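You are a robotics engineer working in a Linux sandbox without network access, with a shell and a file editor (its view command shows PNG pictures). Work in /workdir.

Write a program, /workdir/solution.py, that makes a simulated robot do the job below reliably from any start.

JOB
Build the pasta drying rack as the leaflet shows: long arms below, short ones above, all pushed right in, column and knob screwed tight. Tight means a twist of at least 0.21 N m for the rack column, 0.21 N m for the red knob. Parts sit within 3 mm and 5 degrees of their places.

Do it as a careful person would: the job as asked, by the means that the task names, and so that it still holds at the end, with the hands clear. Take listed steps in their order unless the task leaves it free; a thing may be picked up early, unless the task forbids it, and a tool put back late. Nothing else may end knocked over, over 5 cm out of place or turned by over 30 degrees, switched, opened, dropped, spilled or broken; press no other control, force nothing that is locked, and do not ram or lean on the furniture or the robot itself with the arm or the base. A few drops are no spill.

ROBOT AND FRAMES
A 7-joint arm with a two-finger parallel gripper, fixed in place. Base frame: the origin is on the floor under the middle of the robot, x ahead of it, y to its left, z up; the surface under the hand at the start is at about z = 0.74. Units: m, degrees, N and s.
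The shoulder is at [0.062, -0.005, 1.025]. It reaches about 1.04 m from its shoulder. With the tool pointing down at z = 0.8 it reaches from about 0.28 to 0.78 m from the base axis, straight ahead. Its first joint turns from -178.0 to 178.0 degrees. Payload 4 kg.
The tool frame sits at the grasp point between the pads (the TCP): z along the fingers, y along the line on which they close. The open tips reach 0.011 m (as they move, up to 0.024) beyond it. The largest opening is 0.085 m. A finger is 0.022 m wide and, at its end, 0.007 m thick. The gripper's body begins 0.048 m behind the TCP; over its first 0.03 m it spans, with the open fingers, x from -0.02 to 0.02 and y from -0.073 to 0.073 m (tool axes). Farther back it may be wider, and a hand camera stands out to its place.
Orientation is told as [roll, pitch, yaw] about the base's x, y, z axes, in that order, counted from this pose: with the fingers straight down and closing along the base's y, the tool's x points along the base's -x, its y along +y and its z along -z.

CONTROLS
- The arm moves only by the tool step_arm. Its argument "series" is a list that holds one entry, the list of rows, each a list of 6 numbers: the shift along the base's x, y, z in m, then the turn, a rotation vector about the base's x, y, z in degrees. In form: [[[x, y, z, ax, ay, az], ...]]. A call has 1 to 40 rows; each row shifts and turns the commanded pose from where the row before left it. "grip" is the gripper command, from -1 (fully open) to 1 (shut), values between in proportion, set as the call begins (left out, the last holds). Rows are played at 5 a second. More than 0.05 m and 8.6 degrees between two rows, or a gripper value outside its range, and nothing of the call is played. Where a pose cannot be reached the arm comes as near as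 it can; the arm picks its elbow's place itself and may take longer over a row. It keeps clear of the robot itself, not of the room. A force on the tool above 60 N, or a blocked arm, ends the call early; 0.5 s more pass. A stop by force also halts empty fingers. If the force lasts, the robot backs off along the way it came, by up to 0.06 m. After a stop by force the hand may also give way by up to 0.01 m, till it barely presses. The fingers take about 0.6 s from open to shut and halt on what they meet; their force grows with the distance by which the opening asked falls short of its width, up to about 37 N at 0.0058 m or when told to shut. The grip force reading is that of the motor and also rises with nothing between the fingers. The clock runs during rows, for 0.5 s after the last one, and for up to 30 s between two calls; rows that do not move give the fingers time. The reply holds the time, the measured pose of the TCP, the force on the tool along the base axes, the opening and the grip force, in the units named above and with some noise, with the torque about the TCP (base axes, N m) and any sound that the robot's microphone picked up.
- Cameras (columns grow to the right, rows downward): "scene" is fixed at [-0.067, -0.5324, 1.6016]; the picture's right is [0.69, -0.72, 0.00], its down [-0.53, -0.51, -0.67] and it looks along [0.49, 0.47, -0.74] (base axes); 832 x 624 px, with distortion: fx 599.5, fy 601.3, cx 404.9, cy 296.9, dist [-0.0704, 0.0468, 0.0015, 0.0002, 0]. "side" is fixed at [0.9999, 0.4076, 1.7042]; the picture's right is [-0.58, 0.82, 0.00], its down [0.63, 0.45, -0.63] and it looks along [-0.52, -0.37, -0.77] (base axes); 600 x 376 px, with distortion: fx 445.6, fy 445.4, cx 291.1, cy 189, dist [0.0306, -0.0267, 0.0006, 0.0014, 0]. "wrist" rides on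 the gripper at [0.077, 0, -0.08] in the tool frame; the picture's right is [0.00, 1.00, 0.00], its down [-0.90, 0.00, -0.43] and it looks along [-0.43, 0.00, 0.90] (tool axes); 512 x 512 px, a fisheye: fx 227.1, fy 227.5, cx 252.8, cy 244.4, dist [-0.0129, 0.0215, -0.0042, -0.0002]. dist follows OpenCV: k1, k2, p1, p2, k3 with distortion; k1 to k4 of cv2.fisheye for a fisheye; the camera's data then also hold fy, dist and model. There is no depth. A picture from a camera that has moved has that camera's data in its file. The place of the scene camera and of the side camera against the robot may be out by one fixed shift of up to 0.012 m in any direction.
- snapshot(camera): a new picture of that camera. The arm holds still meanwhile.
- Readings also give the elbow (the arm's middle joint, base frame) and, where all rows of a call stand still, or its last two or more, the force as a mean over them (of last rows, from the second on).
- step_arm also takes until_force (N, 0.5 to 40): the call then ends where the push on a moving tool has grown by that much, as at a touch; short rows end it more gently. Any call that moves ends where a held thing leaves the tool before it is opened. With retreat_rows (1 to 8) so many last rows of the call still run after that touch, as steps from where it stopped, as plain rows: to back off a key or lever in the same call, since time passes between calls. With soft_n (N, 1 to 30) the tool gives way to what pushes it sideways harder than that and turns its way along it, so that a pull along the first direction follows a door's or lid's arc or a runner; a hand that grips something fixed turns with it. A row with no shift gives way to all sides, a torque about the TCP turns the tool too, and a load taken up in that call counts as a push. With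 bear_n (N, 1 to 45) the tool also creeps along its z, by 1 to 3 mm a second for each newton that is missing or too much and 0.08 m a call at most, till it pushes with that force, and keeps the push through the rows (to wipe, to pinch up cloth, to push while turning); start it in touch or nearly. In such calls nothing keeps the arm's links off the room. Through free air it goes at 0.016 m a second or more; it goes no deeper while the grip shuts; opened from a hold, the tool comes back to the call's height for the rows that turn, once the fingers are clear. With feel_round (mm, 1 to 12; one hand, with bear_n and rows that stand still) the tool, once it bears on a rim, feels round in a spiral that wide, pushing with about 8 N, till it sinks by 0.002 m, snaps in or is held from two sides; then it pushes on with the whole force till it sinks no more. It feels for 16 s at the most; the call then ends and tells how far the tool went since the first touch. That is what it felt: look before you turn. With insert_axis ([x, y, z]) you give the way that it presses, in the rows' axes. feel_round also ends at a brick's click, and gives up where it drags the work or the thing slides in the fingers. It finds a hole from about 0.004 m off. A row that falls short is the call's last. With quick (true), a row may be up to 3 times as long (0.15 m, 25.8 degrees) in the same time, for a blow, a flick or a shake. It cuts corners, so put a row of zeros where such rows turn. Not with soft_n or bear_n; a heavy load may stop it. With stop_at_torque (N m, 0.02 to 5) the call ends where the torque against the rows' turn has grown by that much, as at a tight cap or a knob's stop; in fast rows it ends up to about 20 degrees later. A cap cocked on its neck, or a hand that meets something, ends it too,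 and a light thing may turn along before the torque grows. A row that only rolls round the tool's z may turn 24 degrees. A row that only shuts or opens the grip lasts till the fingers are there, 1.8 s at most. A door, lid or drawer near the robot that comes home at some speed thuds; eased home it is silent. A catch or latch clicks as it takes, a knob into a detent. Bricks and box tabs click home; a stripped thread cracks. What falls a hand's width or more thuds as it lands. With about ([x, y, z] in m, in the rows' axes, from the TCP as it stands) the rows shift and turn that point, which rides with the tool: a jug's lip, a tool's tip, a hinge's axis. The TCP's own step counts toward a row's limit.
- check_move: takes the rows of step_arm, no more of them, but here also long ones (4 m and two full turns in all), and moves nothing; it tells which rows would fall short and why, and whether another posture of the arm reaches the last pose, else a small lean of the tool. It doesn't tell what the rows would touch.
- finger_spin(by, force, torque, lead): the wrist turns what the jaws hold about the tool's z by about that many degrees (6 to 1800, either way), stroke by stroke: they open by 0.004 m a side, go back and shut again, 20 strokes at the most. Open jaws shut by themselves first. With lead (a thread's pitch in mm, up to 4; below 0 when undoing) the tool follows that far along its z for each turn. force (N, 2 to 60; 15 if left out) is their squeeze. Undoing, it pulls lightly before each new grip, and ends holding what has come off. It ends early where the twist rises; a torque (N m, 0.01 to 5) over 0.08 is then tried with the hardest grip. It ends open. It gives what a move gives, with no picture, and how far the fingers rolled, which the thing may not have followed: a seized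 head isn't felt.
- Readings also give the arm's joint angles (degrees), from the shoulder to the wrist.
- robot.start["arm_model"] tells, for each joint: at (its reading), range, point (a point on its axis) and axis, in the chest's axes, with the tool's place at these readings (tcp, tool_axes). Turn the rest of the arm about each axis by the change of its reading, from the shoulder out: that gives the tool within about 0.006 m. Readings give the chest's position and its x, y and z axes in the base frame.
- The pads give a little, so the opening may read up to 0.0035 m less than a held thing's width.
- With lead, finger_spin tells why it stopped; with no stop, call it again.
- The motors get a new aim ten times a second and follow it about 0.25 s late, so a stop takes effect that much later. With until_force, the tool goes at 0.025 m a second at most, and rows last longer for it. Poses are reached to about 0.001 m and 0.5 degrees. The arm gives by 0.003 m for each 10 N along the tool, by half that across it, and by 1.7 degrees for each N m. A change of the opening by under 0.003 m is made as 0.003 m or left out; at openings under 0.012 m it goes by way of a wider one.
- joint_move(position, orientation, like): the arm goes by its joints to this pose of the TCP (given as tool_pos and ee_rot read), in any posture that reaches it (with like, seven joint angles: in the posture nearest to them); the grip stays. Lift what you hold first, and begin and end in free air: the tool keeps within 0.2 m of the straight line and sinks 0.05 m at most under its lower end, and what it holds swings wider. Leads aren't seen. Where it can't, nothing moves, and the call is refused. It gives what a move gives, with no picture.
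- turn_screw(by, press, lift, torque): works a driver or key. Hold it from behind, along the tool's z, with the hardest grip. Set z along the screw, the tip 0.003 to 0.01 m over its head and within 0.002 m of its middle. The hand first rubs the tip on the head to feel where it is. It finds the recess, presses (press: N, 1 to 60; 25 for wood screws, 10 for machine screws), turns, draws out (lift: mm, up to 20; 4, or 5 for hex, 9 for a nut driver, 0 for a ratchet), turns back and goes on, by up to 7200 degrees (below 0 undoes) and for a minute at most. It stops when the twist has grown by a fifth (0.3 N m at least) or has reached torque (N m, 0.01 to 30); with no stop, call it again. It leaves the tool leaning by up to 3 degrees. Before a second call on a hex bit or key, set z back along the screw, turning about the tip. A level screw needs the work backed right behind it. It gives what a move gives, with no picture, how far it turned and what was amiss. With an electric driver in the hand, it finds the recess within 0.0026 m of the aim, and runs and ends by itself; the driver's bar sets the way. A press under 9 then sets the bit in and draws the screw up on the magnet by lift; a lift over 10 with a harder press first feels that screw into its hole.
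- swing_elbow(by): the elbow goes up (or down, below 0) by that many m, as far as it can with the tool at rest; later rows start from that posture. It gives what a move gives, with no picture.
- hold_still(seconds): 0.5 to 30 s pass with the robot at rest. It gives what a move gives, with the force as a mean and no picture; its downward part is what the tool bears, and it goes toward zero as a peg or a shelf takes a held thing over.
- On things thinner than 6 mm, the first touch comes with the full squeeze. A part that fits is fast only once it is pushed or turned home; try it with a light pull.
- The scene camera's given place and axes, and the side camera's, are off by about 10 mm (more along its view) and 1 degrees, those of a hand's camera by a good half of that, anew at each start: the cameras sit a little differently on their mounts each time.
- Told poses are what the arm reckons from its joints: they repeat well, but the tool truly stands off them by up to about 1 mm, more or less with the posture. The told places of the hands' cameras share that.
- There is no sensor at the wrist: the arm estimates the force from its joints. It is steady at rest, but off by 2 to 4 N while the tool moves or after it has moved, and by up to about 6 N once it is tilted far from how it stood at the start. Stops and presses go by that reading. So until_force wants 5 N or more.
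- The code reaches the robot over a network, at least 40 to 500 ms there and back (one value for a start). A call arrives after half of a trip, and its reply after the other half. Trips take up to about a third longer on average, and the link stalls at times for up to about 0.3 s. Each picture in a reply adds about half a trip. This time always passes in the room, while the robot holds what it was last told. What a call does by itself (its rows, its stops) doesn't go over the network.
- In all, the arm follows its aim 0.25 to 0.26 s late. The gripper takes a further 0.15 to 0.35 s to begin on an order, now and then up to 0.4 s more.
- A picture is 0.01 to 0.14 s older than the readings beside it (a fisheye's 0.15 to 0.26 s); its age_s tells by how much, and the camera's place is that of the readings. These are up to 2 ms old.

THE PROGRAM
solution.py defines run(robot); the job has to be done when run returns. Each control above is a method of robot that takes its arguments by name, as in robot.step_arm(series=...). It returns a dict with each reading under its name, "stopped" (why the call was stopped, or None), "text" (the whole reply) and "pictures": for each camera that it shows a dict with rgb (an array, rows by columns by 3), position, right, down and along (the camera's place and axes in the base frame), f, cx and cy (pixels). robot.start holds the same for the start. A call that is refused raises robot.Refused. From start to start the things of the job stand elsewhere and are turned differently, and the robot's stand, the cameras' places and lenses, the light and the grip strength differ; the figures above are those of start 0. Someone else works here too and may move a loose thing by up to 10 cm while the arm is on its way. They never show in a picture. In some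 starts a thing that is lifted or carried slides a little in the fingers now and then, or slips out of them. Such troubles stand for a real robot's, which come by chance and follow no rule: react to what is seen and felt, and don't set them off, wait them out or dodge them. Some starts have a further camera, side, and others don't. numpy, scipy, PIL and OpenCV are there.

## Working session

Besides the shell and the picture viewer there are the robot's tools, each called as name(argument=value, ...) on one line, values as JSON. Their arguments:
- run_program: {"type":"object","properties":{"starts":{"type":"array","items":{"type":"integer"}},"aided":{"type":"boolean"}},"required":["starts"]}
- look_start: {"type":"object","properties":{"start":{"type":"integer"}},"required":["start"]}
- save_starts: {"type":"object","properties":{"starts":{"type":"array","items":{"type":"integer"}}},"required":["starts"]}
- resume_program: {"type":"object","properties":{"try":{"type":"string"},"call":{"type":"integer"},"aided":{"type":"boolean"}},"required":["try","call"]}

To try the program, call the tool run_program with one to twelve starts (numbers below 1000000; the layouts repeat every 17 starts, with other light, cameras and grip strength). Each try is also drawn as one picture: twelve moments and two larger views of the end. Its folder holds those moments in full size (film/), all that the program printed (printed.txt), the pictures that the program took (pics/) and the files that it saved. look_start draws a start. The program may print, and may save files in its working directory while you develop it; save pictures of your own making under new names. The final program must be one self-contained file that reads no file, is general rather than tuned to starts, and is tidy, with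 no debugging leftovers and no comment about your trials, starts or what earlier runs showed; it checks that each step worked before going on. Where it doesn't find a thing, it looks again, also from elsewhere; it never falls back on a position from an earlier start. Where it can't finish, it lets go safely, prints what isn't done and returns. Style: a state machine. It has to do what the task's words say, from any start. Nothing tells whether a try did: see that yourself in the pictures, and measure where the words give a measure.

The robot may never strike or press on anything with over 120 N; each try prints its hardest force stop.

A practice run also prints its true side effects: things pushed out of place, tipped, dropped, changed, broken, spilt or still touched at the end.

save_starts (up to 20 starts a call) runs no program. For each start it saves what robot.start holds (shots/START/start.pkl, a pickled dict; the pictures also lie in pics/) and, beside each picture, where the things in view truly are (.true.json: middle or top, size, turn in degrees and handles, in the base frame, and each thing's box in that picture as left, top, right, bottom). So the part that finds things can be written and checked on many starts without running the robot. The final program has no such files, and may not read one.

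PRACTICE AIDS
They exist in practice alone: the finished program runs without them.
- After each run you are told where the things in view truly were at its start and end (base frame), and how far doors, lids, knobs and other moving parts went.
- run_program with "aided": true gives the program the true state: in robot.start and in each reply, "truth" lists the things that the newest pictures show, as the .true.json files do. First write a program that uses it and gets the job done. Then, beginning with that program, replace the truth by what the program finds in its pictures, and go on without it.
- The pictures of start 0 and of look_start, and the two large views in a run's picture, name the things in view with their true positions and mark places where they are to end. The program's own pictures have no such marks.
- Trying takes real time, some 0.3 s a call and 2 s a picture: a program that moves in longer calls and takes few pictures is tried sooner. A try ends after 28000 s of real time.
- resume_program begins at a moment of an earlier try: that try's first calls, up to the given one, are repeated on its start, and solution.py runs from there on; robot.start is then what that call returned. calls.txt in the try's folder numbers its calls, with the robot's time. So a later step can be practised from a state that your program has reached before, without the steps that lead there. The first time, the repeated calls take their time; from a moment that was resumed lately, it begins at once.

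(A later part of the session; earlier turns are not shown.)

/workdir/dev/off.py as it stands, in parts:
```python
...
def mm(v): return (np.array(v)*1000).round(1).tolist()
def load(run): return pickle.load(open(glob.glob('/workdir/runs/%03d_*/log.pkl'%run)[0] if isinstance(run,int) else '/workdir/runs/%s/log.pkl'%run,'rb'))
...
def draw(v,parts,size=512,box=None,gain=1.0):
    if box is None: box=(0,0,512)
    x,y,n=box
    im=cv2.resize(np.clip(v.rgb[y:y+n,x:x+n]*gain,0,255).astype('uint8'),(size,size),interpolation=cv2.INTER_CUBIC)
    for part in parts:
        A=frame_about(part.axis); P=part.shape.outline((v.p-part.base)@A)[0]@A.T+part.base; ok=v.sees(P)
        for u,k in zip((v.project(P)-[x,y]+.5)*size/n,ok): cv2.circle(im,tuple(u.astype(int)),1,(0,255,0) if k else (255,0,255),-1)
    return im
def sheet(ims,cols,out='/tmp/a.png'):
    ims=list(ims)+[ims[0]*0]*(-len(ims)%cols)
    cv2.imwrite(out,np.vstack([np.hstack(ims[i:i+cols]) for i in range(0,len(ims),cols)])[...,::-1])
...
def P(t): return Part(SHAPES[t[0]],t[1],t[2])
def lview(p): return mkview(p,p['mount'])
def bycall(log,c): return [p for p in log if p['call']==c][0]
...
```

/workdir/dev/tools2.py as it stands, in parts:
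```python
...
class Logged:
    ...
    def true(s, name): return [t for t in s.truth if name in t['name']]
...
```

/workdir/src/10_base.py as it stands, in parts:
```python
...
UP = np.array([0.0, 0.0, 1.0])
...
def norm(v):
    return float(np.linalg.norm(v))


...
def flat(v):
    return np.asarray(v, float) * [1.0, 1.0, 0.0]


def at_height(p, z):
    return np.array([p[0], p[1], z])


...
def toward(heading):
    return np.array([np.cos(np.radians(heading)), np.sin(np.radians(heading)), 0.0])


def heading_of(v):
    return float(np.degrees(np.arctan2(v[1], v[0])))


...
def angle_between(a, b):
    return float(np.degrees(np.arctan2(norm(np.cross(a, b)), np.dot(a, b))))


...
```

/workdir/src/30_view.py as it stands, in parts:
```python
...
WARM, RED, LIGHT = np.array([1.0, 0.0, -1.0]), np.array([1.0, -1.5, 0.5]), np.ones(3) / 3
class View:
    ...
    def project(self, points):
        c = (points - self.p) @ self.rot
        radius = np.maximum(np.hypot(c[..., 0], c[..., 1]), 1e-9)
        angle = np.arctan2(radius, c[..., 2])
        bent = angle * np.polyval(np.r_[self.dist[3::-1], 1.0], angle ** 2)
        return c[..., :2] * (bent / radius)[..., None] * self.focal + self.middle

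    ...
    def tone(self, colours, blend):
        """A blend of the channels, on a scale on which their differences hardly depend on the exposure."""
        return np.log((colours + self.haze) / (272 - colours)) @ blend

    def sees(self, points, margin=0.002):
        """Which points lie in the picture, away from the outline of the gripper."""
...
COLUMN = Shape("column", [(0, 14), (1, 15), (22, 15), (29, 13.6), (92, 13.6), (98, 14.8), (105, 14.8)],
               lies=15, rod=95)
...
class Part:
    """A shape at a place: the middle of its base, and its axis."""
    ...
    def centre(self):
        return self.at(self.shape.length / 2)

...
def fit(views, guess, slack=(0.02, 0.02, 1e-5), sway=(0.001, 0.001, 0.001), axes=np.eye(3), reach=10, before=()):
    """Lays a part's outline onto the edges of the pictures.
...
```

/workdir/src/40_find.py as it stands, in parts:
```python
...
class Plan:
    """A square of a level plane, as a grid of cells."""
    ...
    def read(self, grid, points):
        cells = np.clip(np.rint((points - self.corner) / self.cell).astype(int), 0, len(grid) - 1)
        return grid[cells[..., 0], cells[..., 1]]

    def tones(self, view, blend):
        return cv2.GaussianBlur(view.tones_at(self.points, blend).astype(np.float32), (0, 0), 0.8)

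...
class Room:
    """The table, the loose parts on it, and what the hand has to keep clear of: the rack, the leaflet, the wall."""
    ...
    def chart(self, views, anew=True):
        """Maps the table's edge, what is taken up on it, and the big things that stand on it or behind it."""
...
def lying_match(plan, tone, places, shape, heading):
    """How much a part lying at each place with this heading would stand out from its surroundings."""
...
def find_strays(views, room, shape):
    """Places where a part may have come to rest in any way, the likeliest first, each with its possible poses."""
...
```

```bash
cd /workdir && cat dev/off.py dev/tools2.py dev/mk.sh dev/n.sh dev/t.sh; sh dev/n.sh 026_start1 0 200 220
```

```text
import sys,pickle,glob,types
sys.path.insert(0,'/workdir/dev')
for f in sorted(glob.glob('/workdir/src/[0-8]*.py')): exec(compile(open(f).read(),f,'exec'))
np.set_printoptions(precision=3,suppress=True,linewidth=160)
def mm(v): return (np.array(v)*1000).round(1).tolist()
def load(run): return pickle.load(open(glob.glob('/workdir/runs/%03d_*/log.pkl'%run)[0] if isinstance(run,int) else '/workdir/runs/%s/log.pkl'%run,'rb'))
def fake(pic,mount=np.zeros(6)):
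    h=types.SimpleNamespace(p=np.array(pic['tool_pos']),rot=Rotation.from_euler('xyz',pic['ee_rot'],degrees=True).as_matrix()@TOOL_DOWN,opening=pic['opening'],mount=mount)
    h.eye_p=np.array([0.0775,0,-0.0799]); h.eye_rot=np.array([[0,1,0],[-0.9026,0,-0.4305],[-0.4305,0,0.9026]]).T
    return h
def mkview(pic,mount=np.zeros(6)): return View(pic,fake(pic,mount))
def draw(v,parts,size=512,box=None,gain=1.0):
    if box is None: box=(0,0,512)
    x,y,n=box
    im=cv2.resize(np.clip(v.rgb[y:y+n,x:x+n]*gain,0,255).astype('uint8'),(size,size),interpolation=cv2.INTER_CUBIC)
    for part in parts:
        A=frame_about(part.axis); P=part.shape.outline((v.p-part.base)@A)[0]@A.T+part.base; ok=v.sees(P)
        for u,k in zip((v.project(P)-[x,y]+.5)*size/n,ok): cv2.circle(im,tuple(u.astype(int)),1,(0,255,0) if k else (255,0,255),-1)
    return im
def sheet(ims,cols,out='/tmp/a.png'):
    ims=list(ims)+[ims[0]*0]*(-len(ims)%cols)
    cv2.imwrite(out,np.vstack([np.hstack(ims[i:i+cols]) for i in range(0,len(ims),cols)])[...,::-1])
def survey_log(s): return [p for p in load(('018' if s<26 else '019')+'_start%d'%s) if p['cam']=='wrist']
TN={'marble foot':FOOT,'dark foot collar':COLLAR,'large hub':LARGE_HUB,'long rack arm':LONG_ARM,'spacer sleeve':SLEEVE,'small hub':SMALL_HUB,'short rack arm':SHORT_ARM,'rack column':COLUMN}
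def tparts(truth):
    out=[]
    for t in truth:
        sh=TN.get(t['name'])
        if sh is None: continue
        c=np.array(t['centre'])
        if sh is COLUMN: a=toward(t['yaw']); out.append(Part(sh,c-a*0.1,a))
        elif sh.lies: a=toward(t['yaw']+90); out.append(Part(sh,c-a*sh.length/2,a))
        else: out.append(Part(sh,at_height(c,t['foot_top_z'][0])))
    return out
def P(t): return Part(SHAPES[t[0]],t[1],t[2])
def lview(p): return mkview(p,p['mount'])
def bycall(log,c): return [p for p in log if p['call']==c][0]
def crop(v,point,n,parts=(),size=400,gain=1.0):
    u=v.project(point); x,y=np.clip((u-n/2).astype(int),0,512-n); return draw(v,parts,size,(x,y,n),gain)


# ---- development only
import pickle as _pk, os as _os, json as _js, traceback as _tb
np.set_printoptions(precision=3, suppress=True, linewidth=160)
class Logged:
    def __init__(s, robot):
        s._r = robot; s.start = robot.start; s.Refused = robot.Refused; s.log = []; s.n = 0; s.last = robot.start; s.truth = robot.start.get('truth'); s.f = open('trace.txt', 'w'); s.notes = open('notes.txt', 'w'); s.job = None
    def __getattr__(s, name):
        f = getattr(s._r, name)
        def call(**kw):
            s.n += 1
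            try: r = f(**kw)
            except s.Refused as e:
                print(s.n, name, 'REFUSED', e, file=s.f, flush=True); raise
            if r.get('truth'): s.truth = r['truth']
            if 'tool_pos' in r: s.last = r
            a = {k: (v if k != 'series' else (len(v[0]), np.round(np.sum(v[0], 0) * [1e3, 1e3, 1e3, 1, 1, 1], 1).tolist())) for k, v in kw.items() if k not in ('like', 'position', 'orientation')}
            skip = ('t:', 'tool_pos', 'ee_rot', 'wrist_force', 'torque:', 'opening', 'finger_force', 'joint angles', 'elbow', 'chest', 'joints allow', 'taken', 'mean force')
            extra = ' | '.join(l for l in r['text'].split('\n') if not l.startswith(skip))
            if 'tool_pos' in r: print(s.n, name, a, '-> t', r['t'], r['tool_pos'], r['ee_rot'], 'F', r['wrist_force'], 'T', r['torque'], 'op', r['opening'], r['finger_force'], 'q', [round(x) for x in r['joint angles']], extra, file=s.f, flush=True)
            else: print(s.n, name, a, extra, ('pic %d' % len(s.log)) if name == 'snapshot' else '', file=s.f, flush=True)
            if name == 'snapshot':
                pic = dict(r['pictures'][kw['camera']]); pic.update(call=s.n, cam=kw['camera'], truth=r.get('truth'), **{k: s.last[k] for k in ('tool_pos', 'ee_rot', 'opening')})
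                if s.job:
                    h = s.job.hand; tup = lambda p: (SHAPES.index(p.shape), p.base.copy(), p.axis.copy())
                    pic.update(mount=h.mount.copy(), table=h.room.table, rack=[tup(p) for p in h.room.rack], loose=[tup(p) for p in h.room.loose], load=h.load and tup(h.held), where=[f.name for f in _tb.extract_stack()[-7:-2]])
                s.log.append(pic)
            return r
        return call
    def save(s): _pk.dump(s.log, open('log.pkl', 'wb'))
    def true(s, name): return [t for t in s.truth if name in t['name']]
L = None
def say(*a):
    print('#', *a, file=L.f, flush=True); print('[%d]' % L.n, *a, file=L.notes, flush=True)
def mm(v): return (np.array(v) * 1000).round(1).tolist()
TRUE_NAMES = {'collar': 'dark foot collar', 'column': 'rack column', 'long arm': 'long rack arm', 'short arm': 'short rack arm'}
def err(part):
    ts = [t for t in (L.truth or []) if t['name'] == TRUE_NAMES.get(part.shape.name, part.shape.name)]
    if not ts: return None
    c = part.at(part.shape.extent / 2); t = min(ts, key=lambda t: norm(t['centre'] - c)); d = np.array(t['centre']) - c
    if part.shape.count > 1:
        A = np.column_stack([part.axis, unit(np.cross(UP, part.axis)), UP])
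        return mm(d @ A), round(min(t['tilt'], 180 - t['tilt']) - 90), mm(t['foot_top_z'][0] + 0.006 - part.top[2])
    return mm(d), t['tilt']
def true_yaw(shape):
    if not L.truth: return float('nan')
    t = L.true(shape.name)
    if not t: t = [x for p in L.log if p['truth'] for x in p['truth'] if x['name'] == shape.name][-1:]
    return t[0]['yaw']
class _P(_pk.Pickler):
    def persistent_id(s, o):
        if isinstance(o, type) and globals().get(o.__name__) is o: return 'c' + o.__name__
        if isinstance(o, Shape): return 'c' + [k for k, v in globals().items() if v is o and k.isupper()][0]
        if isinstance(o, Logged): return 'r'
        if isinstance(o, View): return 'n'
        if isinstance(o, Plan): return 'p'
def ckpt(job, label=''):
    if label.startswith('STATE') or ALL_CKPT:
        with open('ckpt_%d.pkl' % L.n, 'wb') as f: _P(f).dump((label, job))
    say('CKPT', label, 't', L.last['t'])
def restore(name, call):
    class U(_pk.Unpickler):
        def persistent_load(s, k): return L if k == 'r' else None if k in 'np' else globals()[k[1:]]
    import glob
    L.n = call
    label, job = U(open(glob.glob('/workdir/runs/%s*/ckpt_%d.pkl' % (name, call))[0], 'rb')).load()
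    job.room.plan = Room(job.room.base).plan
    return label, job
RESUME = None; ALL_CKPT = False; BODY = None
def run(robot):
    global L
    L = Logged(robot)
    try:
        if RESUME: label, job = restore(*RESUME)
        else: label, job = 'STATE survey', Job(L)
        L.job = job
        if BODY: BODY(job)
        else: job.run(getattr(job, label.split()[1]))
    except Exception: 
        say(_tb.format_exc()); print(_tb.format_exc()[-400:])
    finally: L.save(); print('t', L.last['t'], 'calls', L.n)
cd /workdir; cat src/[1-7]*.py dev/tools2.py > solution.py; echo "$1" >> solution.py; [ -n "$2" ] && cat $2 >> solution.py; python3 -m py_compile solution.py; date
#!/bin/sh
# notes of a run: n.sh RUN from to
grep -v "CKPT\|rating" /workdir/runs/$1/notes.txt | awk -v a=$2 -v b=$3 '/^\[/{n=substr($1,2)+0} n>=a && n<=b' | sed "s/np.float64//g; s/'heading': //; s/'lean': //; s/'roll': //; s/, 'length'.*//; s/, /,/g" | cut -c1-${4:-200}
#!/bin/sh
# trace of a run: t.sh RUN from to
awk -v a=$2 -v b=$3 '/^[0-9]/{n=$1+0} n>=a && n<=b' /workdir/runs/$1/trace.txt | grep -v CKPT | sed "s/step_arm //; s/'series': //; s/, /,/g; s/ T \[[^]]*\]//; s/; the commanded pose is now the measured one//; s/out of reach,approached as far as the arm can/OOR/; s/snapshot {'camera': 'wrist'}//; s/\.0,/,/g" | cut -c1-${4:-260}
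[25] mount [-1.2,1.4,-13.9] [-0.13 -0.3   0.18] table [645.7,41.2,740.7] [0.96,0.91,0.96,0.94,0.94]
[25] found 17 wood 1.535286942869425
[25] take collar [699.5,102.6,749.7] {290,30,0.0
[28]  seen [0.4,-0.2,0.0] 0.93 0.21
[31]  gripped 0.0533 [0.1,0.5,0.8] [-0.35 -1.68  1.01]
[34]  foot [-1.9,-0.7,-0.0] 0.63
[34]  in hand [0.8,0.2,-0.4] [0.8,0.2,-0.4] 0.1 0.62 err ([-0.2,-0.2,-0.3],0) ([-0.5,0.2,-1.1],0)
[37]  lowered [0.8,-0.3,27.8] [1.47 0.33 4.1 ]
[40]  seated [1.0,-0.1,0.4] [-0.002  0.     1.   ] 0.81 err ([-0.9,0.2,-1.1],0)
[40] take column [894.0,96.6,755.7] {180,0,30
[43]  seen [-1.3,-0.8,-0.0] 0.93 1.28
[46]  gripped 0.0099 [-0.3,0.8,-0.4] [-0.63  0.61 -2.14]
[52] take column [786.4,10.8,755.7] {180,45,0
[55]  seen [-0.3,0.5,-0.0] 0.92 1.26
[58]  gripped 0.0279 [0.3,-0.2,0.4] [-0.25 -0.03  0.33]
[62]  foot [0.8,1.6,-0.0] 0.64
[62]  in hand [6.6,-0.6,0.4] [3.4,-0.5,3.7] 2.5 0.69 err ([-1.2,1.9,-0.6],1) ([-1.7,1.8,4.4],1)
[65]  lowered [0.2,0.5,51.6] [0.58 1.67 8.35]
[68]  seated [0.1,-0.1,-8.9] [-0.001  0.     1.   ] 0.06 err ([40.1,184.3,-127.8],91)
[70]  seated [-0.2,-0.1,-5.8] [ 0.002 -0.001  1.   ] 0.06 err ([40.1,184.4,-130.9],91)
[72]  seated [-0.1,-0.2,5.0] [0.002 0.001 1.   ] 0.07 err ([40.0,184.3,-141.7],91)
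[75]  seated [0.1,0.2,6.2] [0. 0. 1.] 0.05 err ([40.0,184.0,-142.9],91)
[82]  study column [241.5,484.1,758.3] [0.976 0.21  0.061] 0.41 0.48 err ([244.1,101.9,-7.2],91)
[86]  study column [668.2,179.3,757.6] [-0.279 -0.96  -0.005] 0.32 0.53 err ([-122.9,462.3,-3.4],91)
[90]  study column [544.8,222.0,756.6] [-0.279 -0.96   0.016] 0.36 0.75 err ([0.4,419.6,-3.4],91)
[106]  study column [208.2,662.0,780.1] [-0.981 -0.193  0.001] 0.31 0.09 err ([370.4,-56.8,-26.2],91)
[110]  study column [667.9,178.3,757.8] [ 0.268  0.963 -0.004] 0.35 0.57 err ([-148.7,371.9,-3.6],91)
[114]  study column [641.4,92.9,799.1] [0.024 0.011 1.   ] 0.22 0.05 err ([-110.5,502.6,-92.6],91)
[132]  study column [241.2,484.1,756.8] [0.979 0.202 0.018] 0.5 0.59 err ([244.2,102.3,-3.6],91)
[136]  study column [543.1,215.4,757.0] [0.286 0.957 0.037] 0.35 0.65 err ([-24.7,335.2,-4.7],91)
[140]  study column [569.3,194.6,773.2] [-0.218 -0.971 -0.097] 0.25 0.1 err ([-26.9,447.5,-14.5],91)
[157]  study column [545.1,222.0,755.7] [-0.28  -0.96   0.013] 0.35 0.6 err ([0.2,419.6,-2.3],91)
[161]  study column [581.1,211.2,756.2] [-0.272 -0.962  0.035] 0.33 0.36 err ([-36.2,430.5,-3.9],91)
[165]  study column [606.7,197.6,778.6] [-0.276 -0.96   0.047] 0.33 0.09 err ([-61.7,444.0,-26.9],91)
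[165] TROUBLE the column is nowhere to be seen
```

```bash
cd /workdir && cat > /tmp/x1.py <<'E'
exec(open('/workdir/dev/off.py').read())
log=load('026_start1')
print([(p['call'],p['where'][-2:]) for p in log])
p=bycall(log,62); v=lview(p); was=P(p['load'])
rot=v.tool_rot
ims=[draw(v,[],600,(100,60,330))]
for reach in (6,10,16,24):
    s=fit([v],was,(0.004,0.0007,0.004),(0.3,6,0.3),rot,reach=reach)
    print(reach,s.support,mm((s.base-was.base)@rot),mm(s.base-was.base),angle_between(s.axis,was.axis))
    if reach in (6,24): ims.append(draw(v,[s],600,(100,60,330)))
sheet(ims,3)
E
python3 /tmp/x1.py
```

```text
[(4, ['survey', 'look_over_table']), (7, ['survey', 'look_over_table']), (10, ['survey', 'look_over_table']), (12, ['survey', 'look_over_table']), (14, ['survey', 'look_over_table']), (16, ['run', 'survey']), (18, ['run', 'survey']), (20, ['run', 'survey']), (23, ['run', 'survey']), (25, ['run', 'survey']), (28, ['fetch', 'take']), (34, ['stack', 'view_of_rack']), (40, ['run', 'check_stacked']), (43, ['relay', 'take']), (55, ['fetch', 'take']), (62, ['stack', 'view_of_rack']), (68, ['run', 'check_stacked']), (70, ['rise_of', 'look_at']), (72, ['rise_of', 'look_at']), (75, ['rise_of', 'look_at']), (78, ['search', 'look_at']), (80, ['study', 'look_at']), (82, ['study', 'look_at']), (84, ['study', 'look_at']), (86, ['study', 'look_at']), (88, ['study', 'look_at']), (90, ['study', 'look_at']), (94, ['search', 'look_over_table']), (96, ['search', 'look_over_table']), (98, ['search', 'look_over_table']), (100, ['search', 'look_over_table']), (102, ['search', 'look_over_table']), (104, ['study', 'look_at']), (106, ['study', 'look_at']), (108, ['study', 'look_at']), (110, ['study', 'look_at']), (112, ['study', 'look_at']), (114, ['study', 'look_at']), (117, ['search', 'look_over_table']),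 (119, ['search', 'look_over_table']), (121, ['search', 'look_over_table']), (124, ['search', 'look_over_table']), (127, ['search', 'look_over_table']), (130, ['study', 'look_at']), (132, ['study', 'look_at']), (134, ['study', 'look_at']), (136, ['study', 'look_at']), (138, ['study', 'look_at']), (140, ['study', 'look_at']), (144, ['search', 'look_over_table']), (146, ['search', 'look_over_table']), (148, ['search', 'look_over_table']), (150, ['search', 'look_over_table']), (153, ['search', 'look_over_table']), (155, ['study', 'look_at']), (157, ['study', 'look_at']), (159, ['study', 'look_at']), (161, ['study', 'look_at']), (163, ['study', 'look_at']), (165, ['study', 'look_at'])]
6 0.8806684128516448 [0.8, -0.9, 0.9] [0.9, 0.3, -1.2] 0.359243119423555
10 0.6902966388680849 [6.6, -0.6, 0.4] [1.7, -4.1, -4.9] 2.5054874026923755
16 0.6903021855393683 [6.6, -0.6, 0.4] [1.7, -4.1, -4.9] 2.5056259488509327
24 0.6905899836974526 [6.6, -0.6, 0.4] [1.7, -4.1, -4.9] 2.5101341323055215
```

View /tmp/a.png

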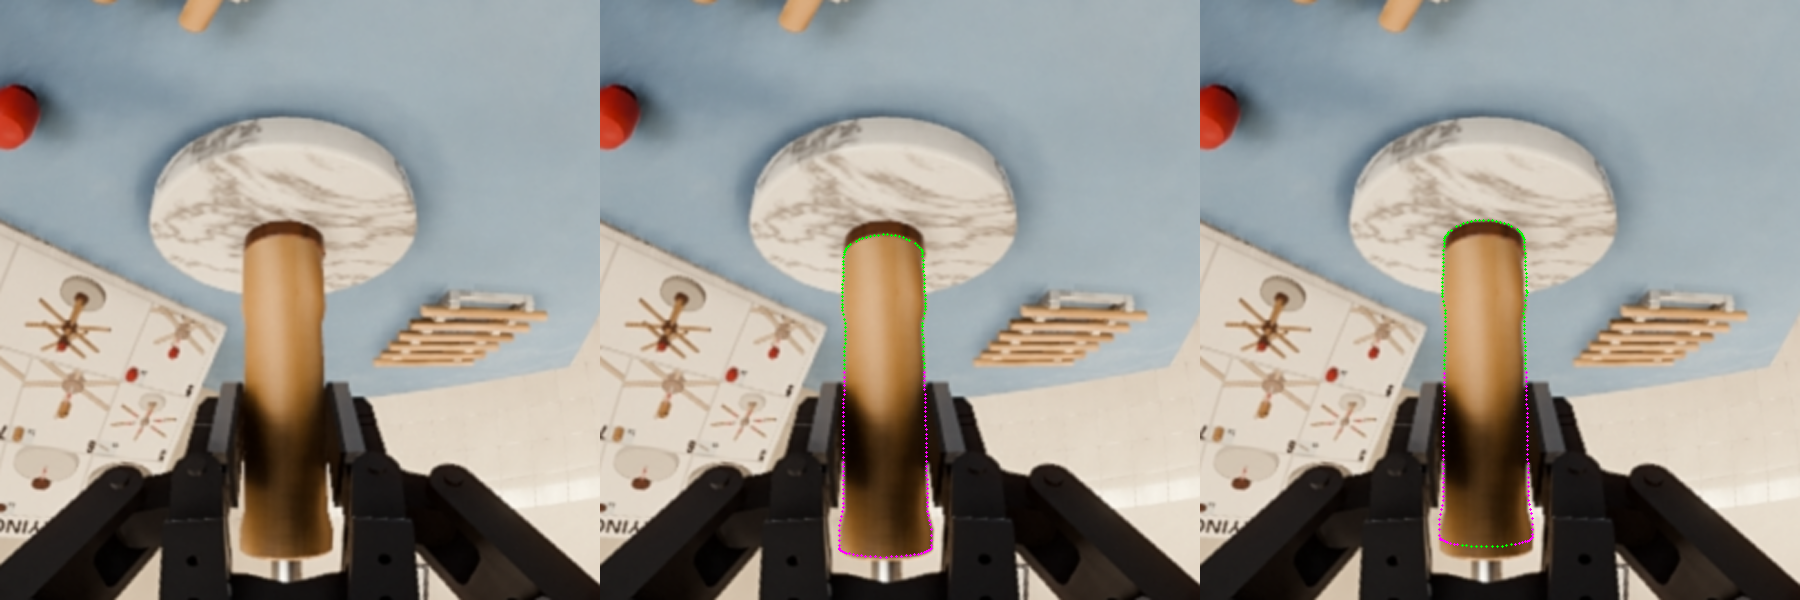

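```bash
cd /workdir && for s in 3 6; do echo == $s; sh dev/n.sh 026_start$s 0 900 200 | grep -A3 "in hand" | grep -v "^--" | grep "in hand\|lowered\|felt\|seated" | head -60; done
```

```text
== 3
[45]  in hand [0.2,-0.7,0.1] [0.0,-0.7,0.1] 0.5 0.69 err ([-0.5,0.7,-0.5],0) ([0.2,0.7,-0.5],0)
[51]  lowered [0.4,0.8,27.5] [-0.46  2.57  7.14]
[54]  seated [-0.2,0.9,0.1] [-0.001 -0.002  1.   ] 0.76 err ([0.9,0.3,-0.2],0)
[78]  in hand [5.1,0.2,-1.5] [3.5,0.1,0.1] 1.3 0.55 err ([0.4,-0.6,-1.1],0) ([0.3,-3.1,1.5],0)
[81]  lowered [0.1,-0.5,55.0] [-0.5  0.8  0.7]
[82]  felt [0.5,3.0,47.3] [-1.68  0.21  7.08]
[85]  seated [0.0,-1.1,-1.1] [0.011 0.001 1.   ] 0.73 err ([-0.2,1.3,1.0],0)
[130]  in hand [-0.1,-0.4,-0.1] [-0.1,-0.4,-0.1] 0.1 0.59 err ([-0.1,-0.5,0.5],0) ([0.3,-0.4,0.5],0)
[134]  lowered [-0.1,1.0,149.4] [ 0.54 -1.13  3.9 ]
[137]  seated [-0.7,1.1,-0.9] [-0.002 -0.001  1.   ] 0.69 err ([0.6,-0.8,0.8],0)
[150]  in hand [-0.1,-0.4,-1.1] [-0.6,-0.7,0.3] 0.5 0.91 err ([-1.1,0.3,-0.1],0,-0.8) ([-0.6,-0.3,-0.3],0,-0.3)
[173]  in hand [-0.6,-0.7,-0.3] [-0.7,-0.8,-0.2] 0.1 0.91 err ([-0.8,-0.0,0.4],-1,-1.6) ([-0.1,-0.8,0.4],-1,-1.5)
[195]  in hand [-0.7,-0.3,-0.1] [-0.5,-0.5,-0.4] 0.2 0.94 err ([-0.2,-0.2,0.3],0,0.3) ([0.4,-0.7,0.3],0,0.1)
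[220]  in hand [0.3,-0.2,-0.6] [-0.1,-0.5,0.4] 0.4 0.9 err ([-0.9,-0.5,0.4],0,-0.1) ([-0.9,-0.8,0.3],0,0.3)
[243]  in hand [-0.6,-0.4,0.4] [-0.3,-0.5,-0.5] 0.3 0.87 err ([-0.3,0.2,-0.2],-1,0.7) ([0.1,-0.2,-0.0],-1,0.4)
[264]  in hand [-0.6,-0.5,-0.7] [-1.3,-0.5,1.3] 0.7 0.9 err ([-1.2,-0.0,0.3],0,-0.4) ([-0.5,-0.5,0.9],0,1.2)
[286]  in hand [0.3,-0.2,0.4] [-0.2,-0.2,-0.0] 1.0 0.77 err ([-0.1,0.2,-0.4],0) ([0.1,0.0,-0.3],0)
[292]  lowered [0.2,0.3,173.7] [1.6 1.3 3. ]
[295]  seated [-0.5,0.4,0.1] [-0.002 -0.006  1.   ] 0.49 err ([0.8,-0.2,-0.2],0)
[304]  in hand [-0.3,-0.4,0.6] [-0.2,-0.4,0.6] 0.3 0.75 err ([0.3,0.7,-0.3],0) ([0.7,0.6,0.4],0)
[309]  lowered [0.3,-0.1,209.1] [ 0.91 -0.04  2.66]
[312]  seated [-0.2,0.3,-0.6] [-0.001  0.002  1.   ] 0.53 err ([1.4,-0.2,0.5],0)
[324]  in hand [1.2,-0.4,0.2] [0.6,-0.4,1.9] 0.9 0.88 err ([1.5,-0.5,0.2],0,-1.5) ([0.3,-0.9,0.9],0,0.1)
[348]  in hand [0.3,-0.0,-0.2] [-0.2,-0.0,1.2] 0.7 0.84 err ([0.8,-0.6,-0.4],0,-0.4) ([0.6,-0.6,0.1],0,0.8)
[368]  in hand [0.7,-0.5,-0.5] [-0.0,-0.5,1.5] 1.1 0.93 err ([0.9,-0.4,-0.0],-1,-0.1) ([0.3,-0.9,0.3],-1,1.3)
[394]  in hand [0.4,-0.1,0.3] [0.6,0.0,-0.2] 0.3 0.87 err ([0.5,-0.2,-0.4],0,-0.3) ([0.0,-0.3,-0.5],0,-0.7)
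[420]  in hand [0.3,-0.4,-0.4] [0.5,-0.4,-0.4] 0.3 0.99 err None None
[426]  lowered [0.3,-0.3,241.3] [0.67 0.14 3.62]
[429]  seated [0.3,0.4,-0.8] [-0.    -0.001  1.   ] 0.92 err None
== 6
[38]  in hand [0.3,0.6,-1.4] [0.3,0.6,-1.5] 0.1 0.61 err ([-0.7,-0.0,0.1],0) ([-0.1,0.3,-1.4],0)
[44]  lowered [-0.2,0.7,28.3] [-0.94 -1.29  6.42]
[47]  seated [-0.4,0.1,1.0] [-0.003  0.002  1.   ] 0.8 err ([0.1,0.7,-0.9],0)
[58]  in hand [0.1,-0.8,-0.0] [0.1,-0.6,0.1] 0.1 0.85 err ([-0.2,-0.0,0.5],1) ([-0.0,0.6,0.6],1)
[63]  lowered [0.4,-0.1,50.1] [-3.01 -2.34  4.68]
[66]  seated [0.9,-0.7,-0.3] [-0.001 -0.002  1.   ] 0.85 err ([-0.7,0.6,0.4],0)
[183]  in hand [-0.1,-0.5,-0.8] [-0.2,-0.5,-0.9] 0.3 0.55 err ([0.2,0.3,-0.1],0) ([0.3,1.2,-0.7],0)
[186]  lowered [-0.4,-0.1,245.6] [-0.5  1.5  4.2]
[187]  felt [-2.4,1.6,164.9] [-1.19  1.44  3.76]
[188]  lowered [-2.7,2.0,150.4] [-0.98 -0.06  5.66]
[202]  in hand [1.2,-0.5,-4.4] [-0.7,-0.4,0.6] 1.9 0.84 err ([0.2,1.0,-0.1],-1,-1.9) ([0.7,0.5,-1.9],-1,-1.1)
[229]  in hand [1.3,-1.0,-0.6] [1.2,-0.8,-0.4] 0.1 0.88 err ([1.6,0.7,-0.0],0,-0.5) ([0.6,-0.2,-1.0],0,-1.3)
[255]  in hand [0.6,-0.9,-0.6] [0.9,-0.5,-1.4] 0.4 0.87 err ([1.1,0.7,0.2],0,0.2) ([0.7,-0.0,-1.0],0,-1.5)
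[279]  in hand [0.8,-1.0,-0.5] [0.9,-0.6,-0.7] 0.2 0.88 err ([1.1,0.8,0.2],-1,0.3) ([0.6,-0.1,-0.6],-1,-0.6)
[304]  in hand [0.5,-0.7,-0.5] [0.8,-0.3,-1.1] 0.3 0.91 err ([0.9,-0.1,-0.2],-1,0.7) ([0.6,-0.6,-1.2],-1,-0.6)
[330]  in hand [1.4,-0.5,-0.9] [1.2,-0.6,-0.3] 0.2 0.9 err ([1.2,-0.1,0.2],0,-0.4) ([0.2,-0.6,-0.8],0,-1.1)
[350]  in hand [1.0,-0.3,-0.5] [1.2,-0.4,-0.4] 0.3 0.71 err ([-0.6,1.0,0.3],0) ([-0.0,0.7,-0.8],0)
[355]  lowered [0.5,0.1,175.3] [-1.68  0.36  5.16]
[358]  seated [-0.6,-0.6,0.2] [ 0.007 -0.004  1.   ] 0.82 err ([-0.2,1.2,-0.1],0)
[367]  in hand [0.5,-0.6,-0.7] [0.5,-0.6,-0.6] 0.1 0.71 err ([-0.7,0.7,-0.3],0) ([-0.1,0.8,-1.1],0)
[372]  lowered [1.0,0.3,210.7] [-0.79 -1.42  5.2 ]
[375]  seated [0.4,0.5,0.4] [-0. -0.  1.] 0.57 err ([-0.4,0.7,-0.3],0)
[387]  in hand [0.9,0.1,-4.4] [-0.0,0.1,1.4] 2.9 0.67 err ([-0.1,0.3,-0.3],0,-2.0) ([-0.2,0.4,-1.8],0,-0.6)
[412]  in hand [0.9,0.6,-0.5] [0.9,0.7,-0.3] 0.1 0.78 err ([0.5,-0.5,0.5],-1,-0.6) ([-0.2,0.2,-0.2],-1,-1.2)
[433]  in hand [0.6,0.5,-0.3] [0.6,0.6,-0.5] 0.1 0.77 err ([0.4,-0.5,0.2],-1,-2.0) ([-0.1,0.1,-0.2],-1,-2.5)
[456]  in hand [1.3,0.7,-2.4] [0.6,0.8,-0.8] 0.9 0.7 err ([-2.0,-0.3,-0.8],-1,-3.4) ([-2.3,0.5,-2.7],-1,-4.4)
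[478]  in hand [-0.4,-0.4,0.0] [-0.1,-0.4,0.2] 0.8 0.92 err None None
[483]  lowered [0.6,-0.1,241.7] [-2.33 -1.64  8.04]
[486]  seated [-0.2,-0.1,1.0] [ 0. -0.  1.] 0.92 err None
```

```bash
cd /workdir && cat > /tmp/x2.py <<'E'
exec(open('/workdir/dev/off.py').read())
ims=[]
for run in ('026_start3','026_start6'):
  for p in load(run):
    if p['where'][-2:]==['stack','view_of_rack']:
        v=lview(p); was=P(p['load'])
        ims.append(draw(v,[was],300,(100,60,330)))
sheet(ims,6)
E
python3 /tmp/x2.py
```

```text
(no output)
```

View /tmp/a.png

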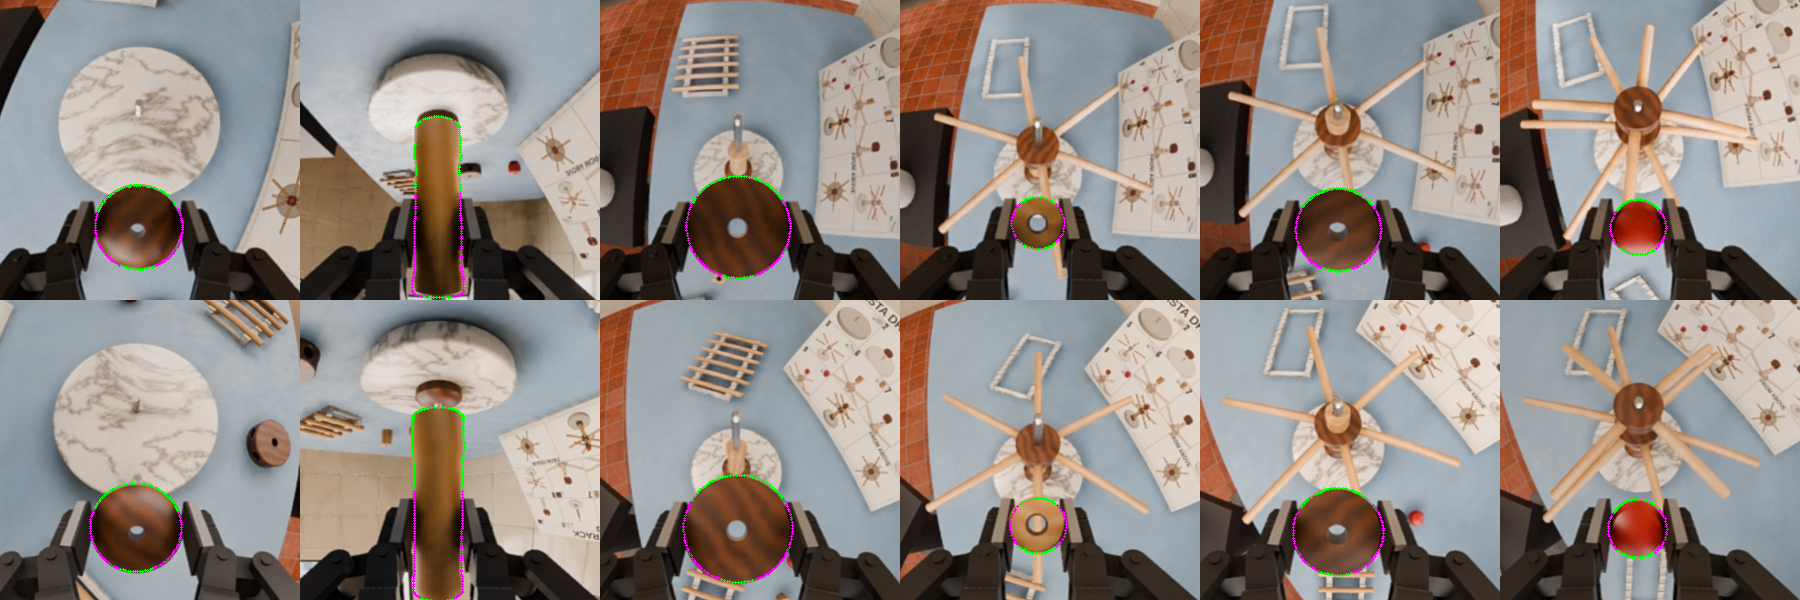

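```bash
cd /workdir && cat > /tmp/x3.py <<'E'
exec(open('/workdir/dev/off.py').read())
log=load('026_start1')
t=[t for t in bycall(log,78)['truth'] if t['name']=='rack column'][0]; print(t)
ims=[]
for c in (78,94,96,117,119,144):
    p=bycall(log,c); v=lview(p); im=draw(v,[],512); u=v.project(np.array(t['centre'])); cv2.circle(im,tuple(u.astype(int)),4,(255,0,0),1); ims.append(im)
sheet(ims,3)
E
python3 /tmp/x3.py
```

```text
{'name': 'rack column', 'centre': [0.532, 0.596, 0.754], 'size': [0.03, 0.03, 0.2], 'yaw': 47.0, 'tilt': 91, 'foot_top_z': [0.732, 0.776]}
```

View /tmp/a.png

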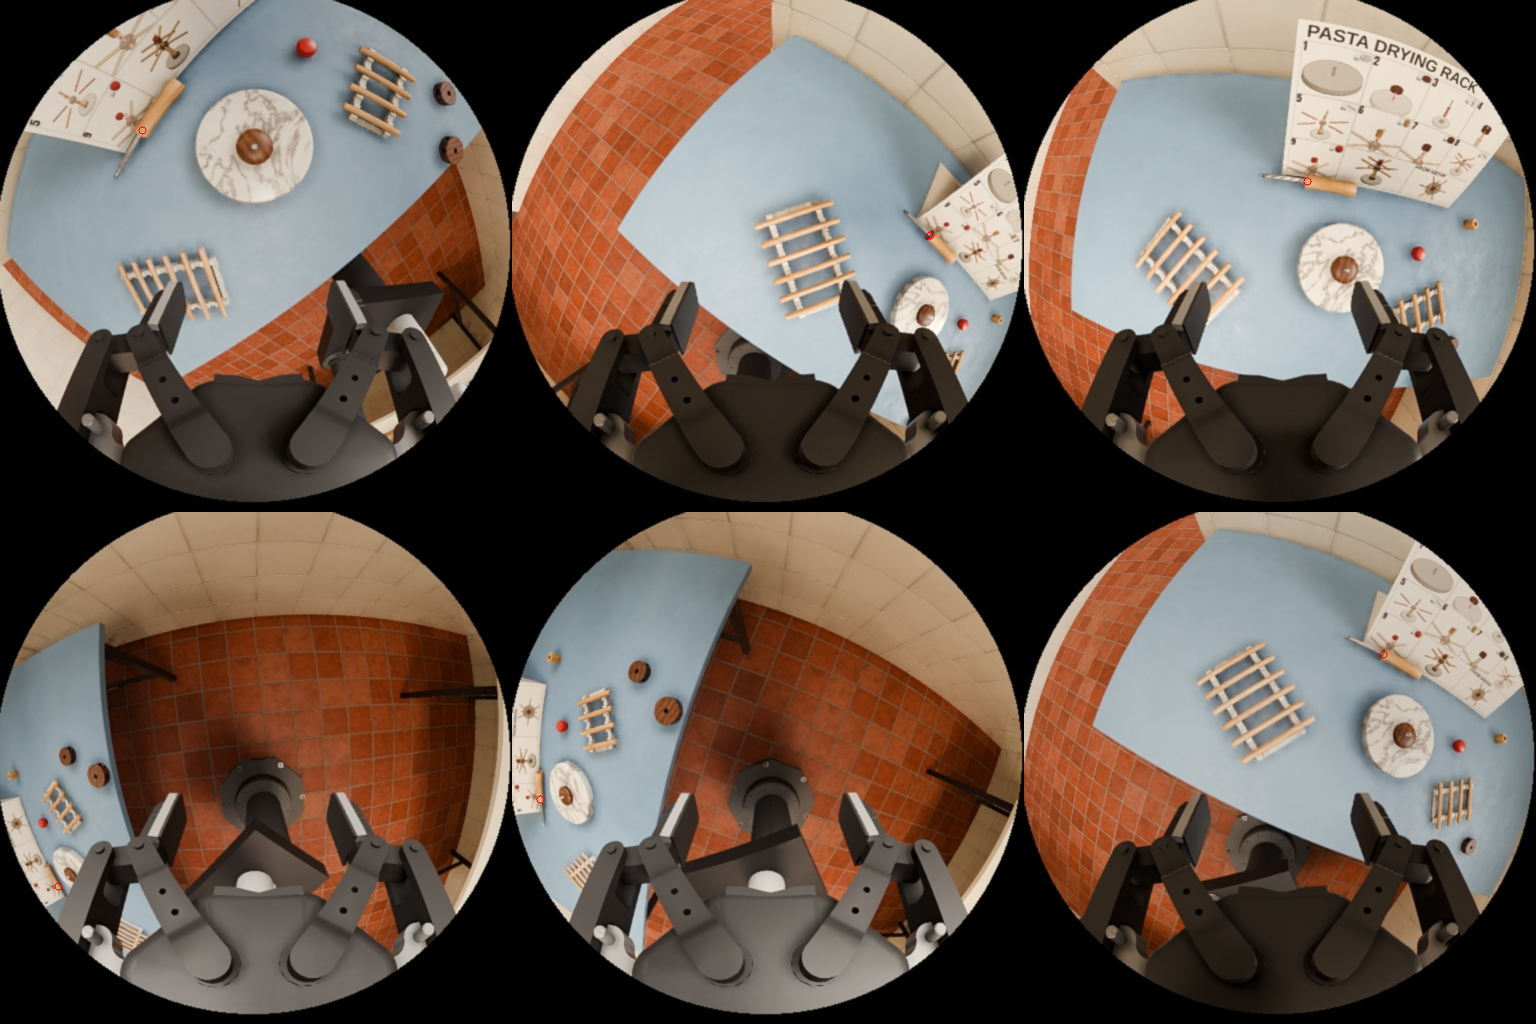

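```bash
cd /workdir && ls runs/026_start1/ckpt* | head -30; cat >> dev/off.py <<'E'
def job_at(run,call):
    class U(pickle.Unpickler):
        def persistent_load(s,k): return None if k in 'npr' else globals()[k[1:]]
    label,job=U(open('/workdir/runs/%s/ckpt_%d.pkl'%(run,call),'rb')).load(); job.room.plan=Room(job.room.base).plan
    return job
def say(*a): print(*a)
def err(p): return ''
E
cat > /tmp/x4.py <<'E'
exec(open('/workdir/dev/off.py').read())
log=load('026_start1')
job=job_at('026_start1',75); room=job.room
c=np.array([0.532,0.596,0.755]); a=toward(47+90)
v=lview(bycall(log,78))
for yaw in (47,137,-43,-133):
    a=toward(yaw); part=Part(COLUMN,c-a*0.1,a); s=fit([v],part,(0.02,0.02,0.003),(1,1,5),reach=10); print(yaw,s.support,s.centre,s.axis)
    if s.support>0.6: true=s
print('tall',room.plan.read(room.to_tall,true.centre),'edge',room.plan.read(room.to_edge,true.centre))
room.chart([v],anew=False)
print('tall',room.plan.read(room.to_tall,true.centre),'edge',room.plan.read(room.to_edge,true.centre))
for g in find_strays([v],room,COLUMN): print([(mm(p.centre),round(p.support,2)) for p in g])
plan=Plan(at_height(v.p,0.755),0.5,0.002); tone=plan.tones(v,WARM); t0=np.percentile(tone[v.sees(plan.points)],15); tone2=np.clip(tone-t0,0,1.2)
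print(lying_match(plan,tone2,true.centre[None],COLUMN,heading_of(true.axis)), lying_match(plan,np.clip(tone-t0,0,3),true.centre[None],COLUMN,heading_of(true.axis)))
for c_ in (true.centre, true.centre+np.cross(UP,true.axis)*0.03,true.centre-np.cross(UP,true.axis)*0.03): print(plan.read(tone,c_)-t0)
E
python3 /tmp/x4.py
```

```text
runs/026_start1/ckpt_0.pkl
runs/026_start1/ckpt_165.pkl
runs/026_start1/ckpt_25.pkl
runs/026_start1/ckpt_32.pkl
runs/026_start1/ckpt_36.pkl
runs/026_start1/ckpt_38.pkl
runs/026_start1/ckpt_40.pkl
runs/026_start1/ckpt_52.pkl
runs/026_start1/ckpt_59.pkl
runs/026_start1/ckpt_64.pkl
runs/026_start1/ckpt_66.pkl
runs/026_start1/ckpt_75.pkl
47 0.15262247411700225 [0.508 0.557 0.755] [ 0.667  0.745 -0.   ]
137 0.8143669603123231 [0.569 0.565 0.753] [-0.753  0.658 -0.001]
-43 0.32250986571954543 [0.508 0.628 0.755] [ 0.658 -0.753 -0.002]
-133 0.28757955730401413 [0.565 0.625 0.755] [-0.641 -0.768 -0.   ]
tall 0.0131814 edge 0.45360023
tall 0.0131814 edge 0.45360023
[([253.1, 481.8, 782.7], 0.0)]
[([672.8, 180.2, 755.7], 0.0), ([672.9, 180.1, 755.7], 0.0)]
[([539.6, 230.5, 782.7], 0.0)]
[([234.9, 675.2, 782.7], 0.0)]
[([220.0, 696.6, 755.7], 0.0)]
[([642.2, 341.3, 793.2], 0.0)]
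[([275.1, 636.0, 793.2], 0.0)]
[0.421] [0.797]
1.7761288
-0.04596615
0.76965934
```

```bash
cd /workdir && for s in 3 6; do echo == $s; sh dev/n.sh 026_start$s 0 900 200 | grep " in [0-9-]\|arm out" | cut -c1-120; done; cat > /tmp/x5.py <<'E'
exec(open('/workdir/dev/off.py').read())
for run in ('026_start3','026_start6'):
    t=load(run)[-1]['truth']
    for hub,arm in (('large hub','long rack arm'),('small hub','short rack arm')):
        h=[x for x in t if x['name']==hub][0]
        print(run,hub,h['centre'],[(round(norm(flat(np.array(x['centre'])-h['centre']))*1000,1), round(x['centre'][2]-h['centre'][2],4)) for x in t if x['name']==arm])
E
python3 /tmp/x5.py
```

```text
== 3
[154]  in 17.1 -2.0 True
[156]  in 16.1 -4.3 True
[160]  arm out by 0.1 droop -6.6 turn 0.3 0.94 err ([0.6,-0.3,-4.1],-3,-10.1)
[177]  in 17.0 -1.0 True
[179]  in 16.4 -1.4 True
[183]  arm out by -0.1 droop -8.5 turn 0.7 0.93 err ([0.6,0.9,-5.1],-4,-10.1)
[201]  in 17.0 -0.7 True
[203]  in 16.6 -8.5 True
[207]  arm out by 0.2 droop -6.7 turn 0.6 0.95 err ([0.8,0.8,-4.1],-3,-9.1)
[225]  in 16.8 -1.3 True
[227]  in 16.5 0.4 True
[231]  arm out by 0.1 droop -4.6 turn 0.3 0.93 err ([0.7,0.9,-2.1],-2,-5.1)
[247]  in 16.9 -1.5 True
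[249]  in 16.6 -0.1 True
[253]  arm out by 0.3 droop -4.9 turn 0.4 0.94 err ([0.6,0.1,-2.1],-2,-5.1)
[270]  in 17.3 -7.1 True
[272]  in 17.7 -7.8 False
[277]  arm out by -0.3 droop -2.6 turn 0.4 0.97 err ([-1.0,1.4,-2.1],-2,-5.1)
[329]  in 16.5 -1.3 True
[331]  in 15.1 -6.4 True
[336]  arm out by 1.6 droop -4.1 turn 0.8 0.75 err ([2.7,1.2,-3.1],-4,-9.1)
[351]  in 15.6 -1.1 True
[353]  in 15.4 -3.8 True
[357]  arm out by 1.4 droop -3.4 turn 0.6 0.75 err ([2.5,-0.2,-3.1],-4,-7.1)
[374]  in 15.9 -0.9 True
[376]  in 19.1 -5.7 False
[382]  arm out by 1.8 droop -1.6 turn 0.4 0.8 err ([2.6,0.8,-2.1],-2,-4.1)
[400]  in 16.1 -0.2 True
[402]  in 16.3 -2.0 True
[406]  arm out by 1.1 droop -1.9 turn -0.0 0.84 err ([0.7,0.0,-2.1],-2,-4.1)
== 6
[208]  in 17.4 -1.0 True
[210]  in 17.7 -7.4 False
[216]  arm out by -0.1 droop -6.5 turn 0.8 0.89 err ([-0.1,1.3,-4.9],-4,-10.9)
[235]  in 15.8 -0.5 True
[237]  in 15.6 0.4 True
[242]  arm out by 0.1 droop -7.5 turn 0.5 0.89 err ([0.5,0.7,-4.9],-4,-10.9)
[259]  in 16.0 0.0 True
[261]  in 15.7 1.3 True
[266]  arm out by 0.1 droop -7.3 turn 0.3 0.9 err ([0.2,1.3,-3.9],-3,-9.9)
[283]  in 15.5 -0.6 True
[285]  in 15.5 1.1 True
[290]  arm out by 0.4 droop -3.6 turn -0.2 0.91 err ([0.4,-0.3,-1.9],-2,-4.9)
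[309]  in 15.5 -1.0 True
[311]  in 15.4 -1.0 True
[316]  arm out by 0.2 droop -3.6 turn 0.1 0.92 err ([0.3,0.3,-1.9],-2,-4.9)
[334]  in 16.2 0.0 True
[336]  in 16.1 0.1 True
[340]  arm out by -0.2 droop -0.9 turn 0.3 0.97 err ([-0.3,0.4,-0.9],-1,-2.9)
[392]  in 15.8 -1.2 True
[394]  in 16.1 -3.3 True
[399]  arm out by 1.4 droop -3.8 turn 0.9 0.83 err ([1.3,0.2,-3.9],-4,-9.9)
[416]  in 14.6 -3.9 True
[418]  in 15.9 -1.5 True
[422]  arm out by 1.1 droop -1.6 turn 0.6 0.8 err ([1.1,-0.8,-2.9],-3,-6.9)
[437]  in 15.3 -2.8 True
[439]  in 16.5 -2.7 True
[443]  arm out by 0.6 droop -0.7 turn 0.6 0.83 err ([0.2,-1.0,-1.9],-2,-5.9)
[460]  in 15.9 -2.9 True
[462]  in 15.5 -8.1 True
[466]  arm out by 1.9 droop -1.9 turn 0.3 0.85 err ([2.3,0.3,-0.9],-2,-4.9)
026_start3 large hub [0.396, 0.039, 0.902] [(95.6, -0.003), (94.9, -0.003), (94.6, -0.003), (94.4, -0.002), (94.0, -0.003), (95.2, -0.001)]
026_start3 small hub [0.397, 0.039, 0.962] [(67.1, -0.002), (65.7, -0.002), (66.2, -0.002), (66.2, -0.002)]
026_start6 large hub [0.355, 0.407, 0.902] [(94.4, -0.001), (94.3, -0.002), (94.6, -0.002), (94.8, -0.003), (95.3, -0.003), (94.3, -0.002)]
026_start6 small hub [0.355, 0.407, 0.962] [(65.7, -0.002), (65.7, -0.001), (67.1, -0.002), (65.7, -0.002)]
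```

```bash
cd /workdir && cat dev/body_push.py; ls runs/ | tail -30; ls runs/026_start6 | grep -v ckpt; ls runs/026_start6/film
```

```text
def BODY(job):
    hand=job.hand; hub=job.seated(LARGE_HUB)
    def row(tag):
        say(tag,'depth',mm(0.029-norm(flat(hand.held.top-hub.centre))),'F',round(hand.force@inward,1),'Fz',hand.force[2],'Fy',round(hand.force@np.cross(UP,inward),1))
    def tr():
        hand.look(); a=[t for t in L.truth if t['name']=='long rack arm' and t['centre'][2]>0.85][0]; h=L.true('large hub')[0]
        say('  truth depth',mm(0.1115-norm(flat(np.array(a['centre'])-h['centre']))),'arm z',a['centre'][2],a['tilt'],a['yaw'],'hub',mm(h['centre']),h['tilt'],h['yaw'],'foot',L.true('marble foot')[0]['centre'][2])
    ax=tool_frame(0,20).T@toward(0); mid=hand.load.at(0.065)
    up=tool_frame(0,20).T@UP; ax=unit(ax-0.012*up); hand.load=Part(LONG_ARM,mid-ax*0.065-up*0.0026,ax)
    hand.go(*job.facing(hub,279,0.035),within=0.0006,point=hand.load.top); tr(); say(err(hand.held))
    inward=hand.held.axis
    hand.play([np.r_[inward*0.003,0,0,0]]*4+hand.STILL*3); row('push')
    for k in range(14):
        if MODE=='twist' and k>3:
            poses=[]
            p0,r0,tip=hand.aim_p,hand.aim_rot,hand.held.top
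            for j,a in enumerate((6,0,-6,0)):
                R=turn(inward*a); poses.append((tip+R@(p0-tip)+inward*0.0015*(j+1)/4,R@r0))
            hand.play(hand.rows(poses)+hand.STILL*3)
        else: hand.play([np.r_[inward*0.0015,0,0,0]]+hand.STILL*3)
        row('push')
        if k in (7,10,13): tr()
        if hand.force@inward<-13: break
    hand.play([np.r_[-inward*0.002,0,0,0]]*2+hand.STILL*3); row('back')
    hand.open_to(0.02); row('open'); tr()
018_start18
018_start19
018_start20
018_start21
018_start22
018_start23
018_start24
018_start25
019_start26
019_start27
019_start28
019_start29
019_start30
019_start31
019_start32
019_start33
020_start1
020_start7
021_start1
021_start7
022_start1
022_start2
022_start3
022_start4
023_start2
024_start2
025_start2
026_start1
026_start3
026_start6
calls.txt
film
film.png
log.pkl
notes.txt
pics
printed.txt
solution.py
trace.txt
00_0s.png
01_41s.png
02_85s.png
03_125s.png
04_161s.png
05_337s.png
06_416s.png
07_514s.png
08_639s.png
09_891s.png
10_1099s.png
11_1317s.png
```

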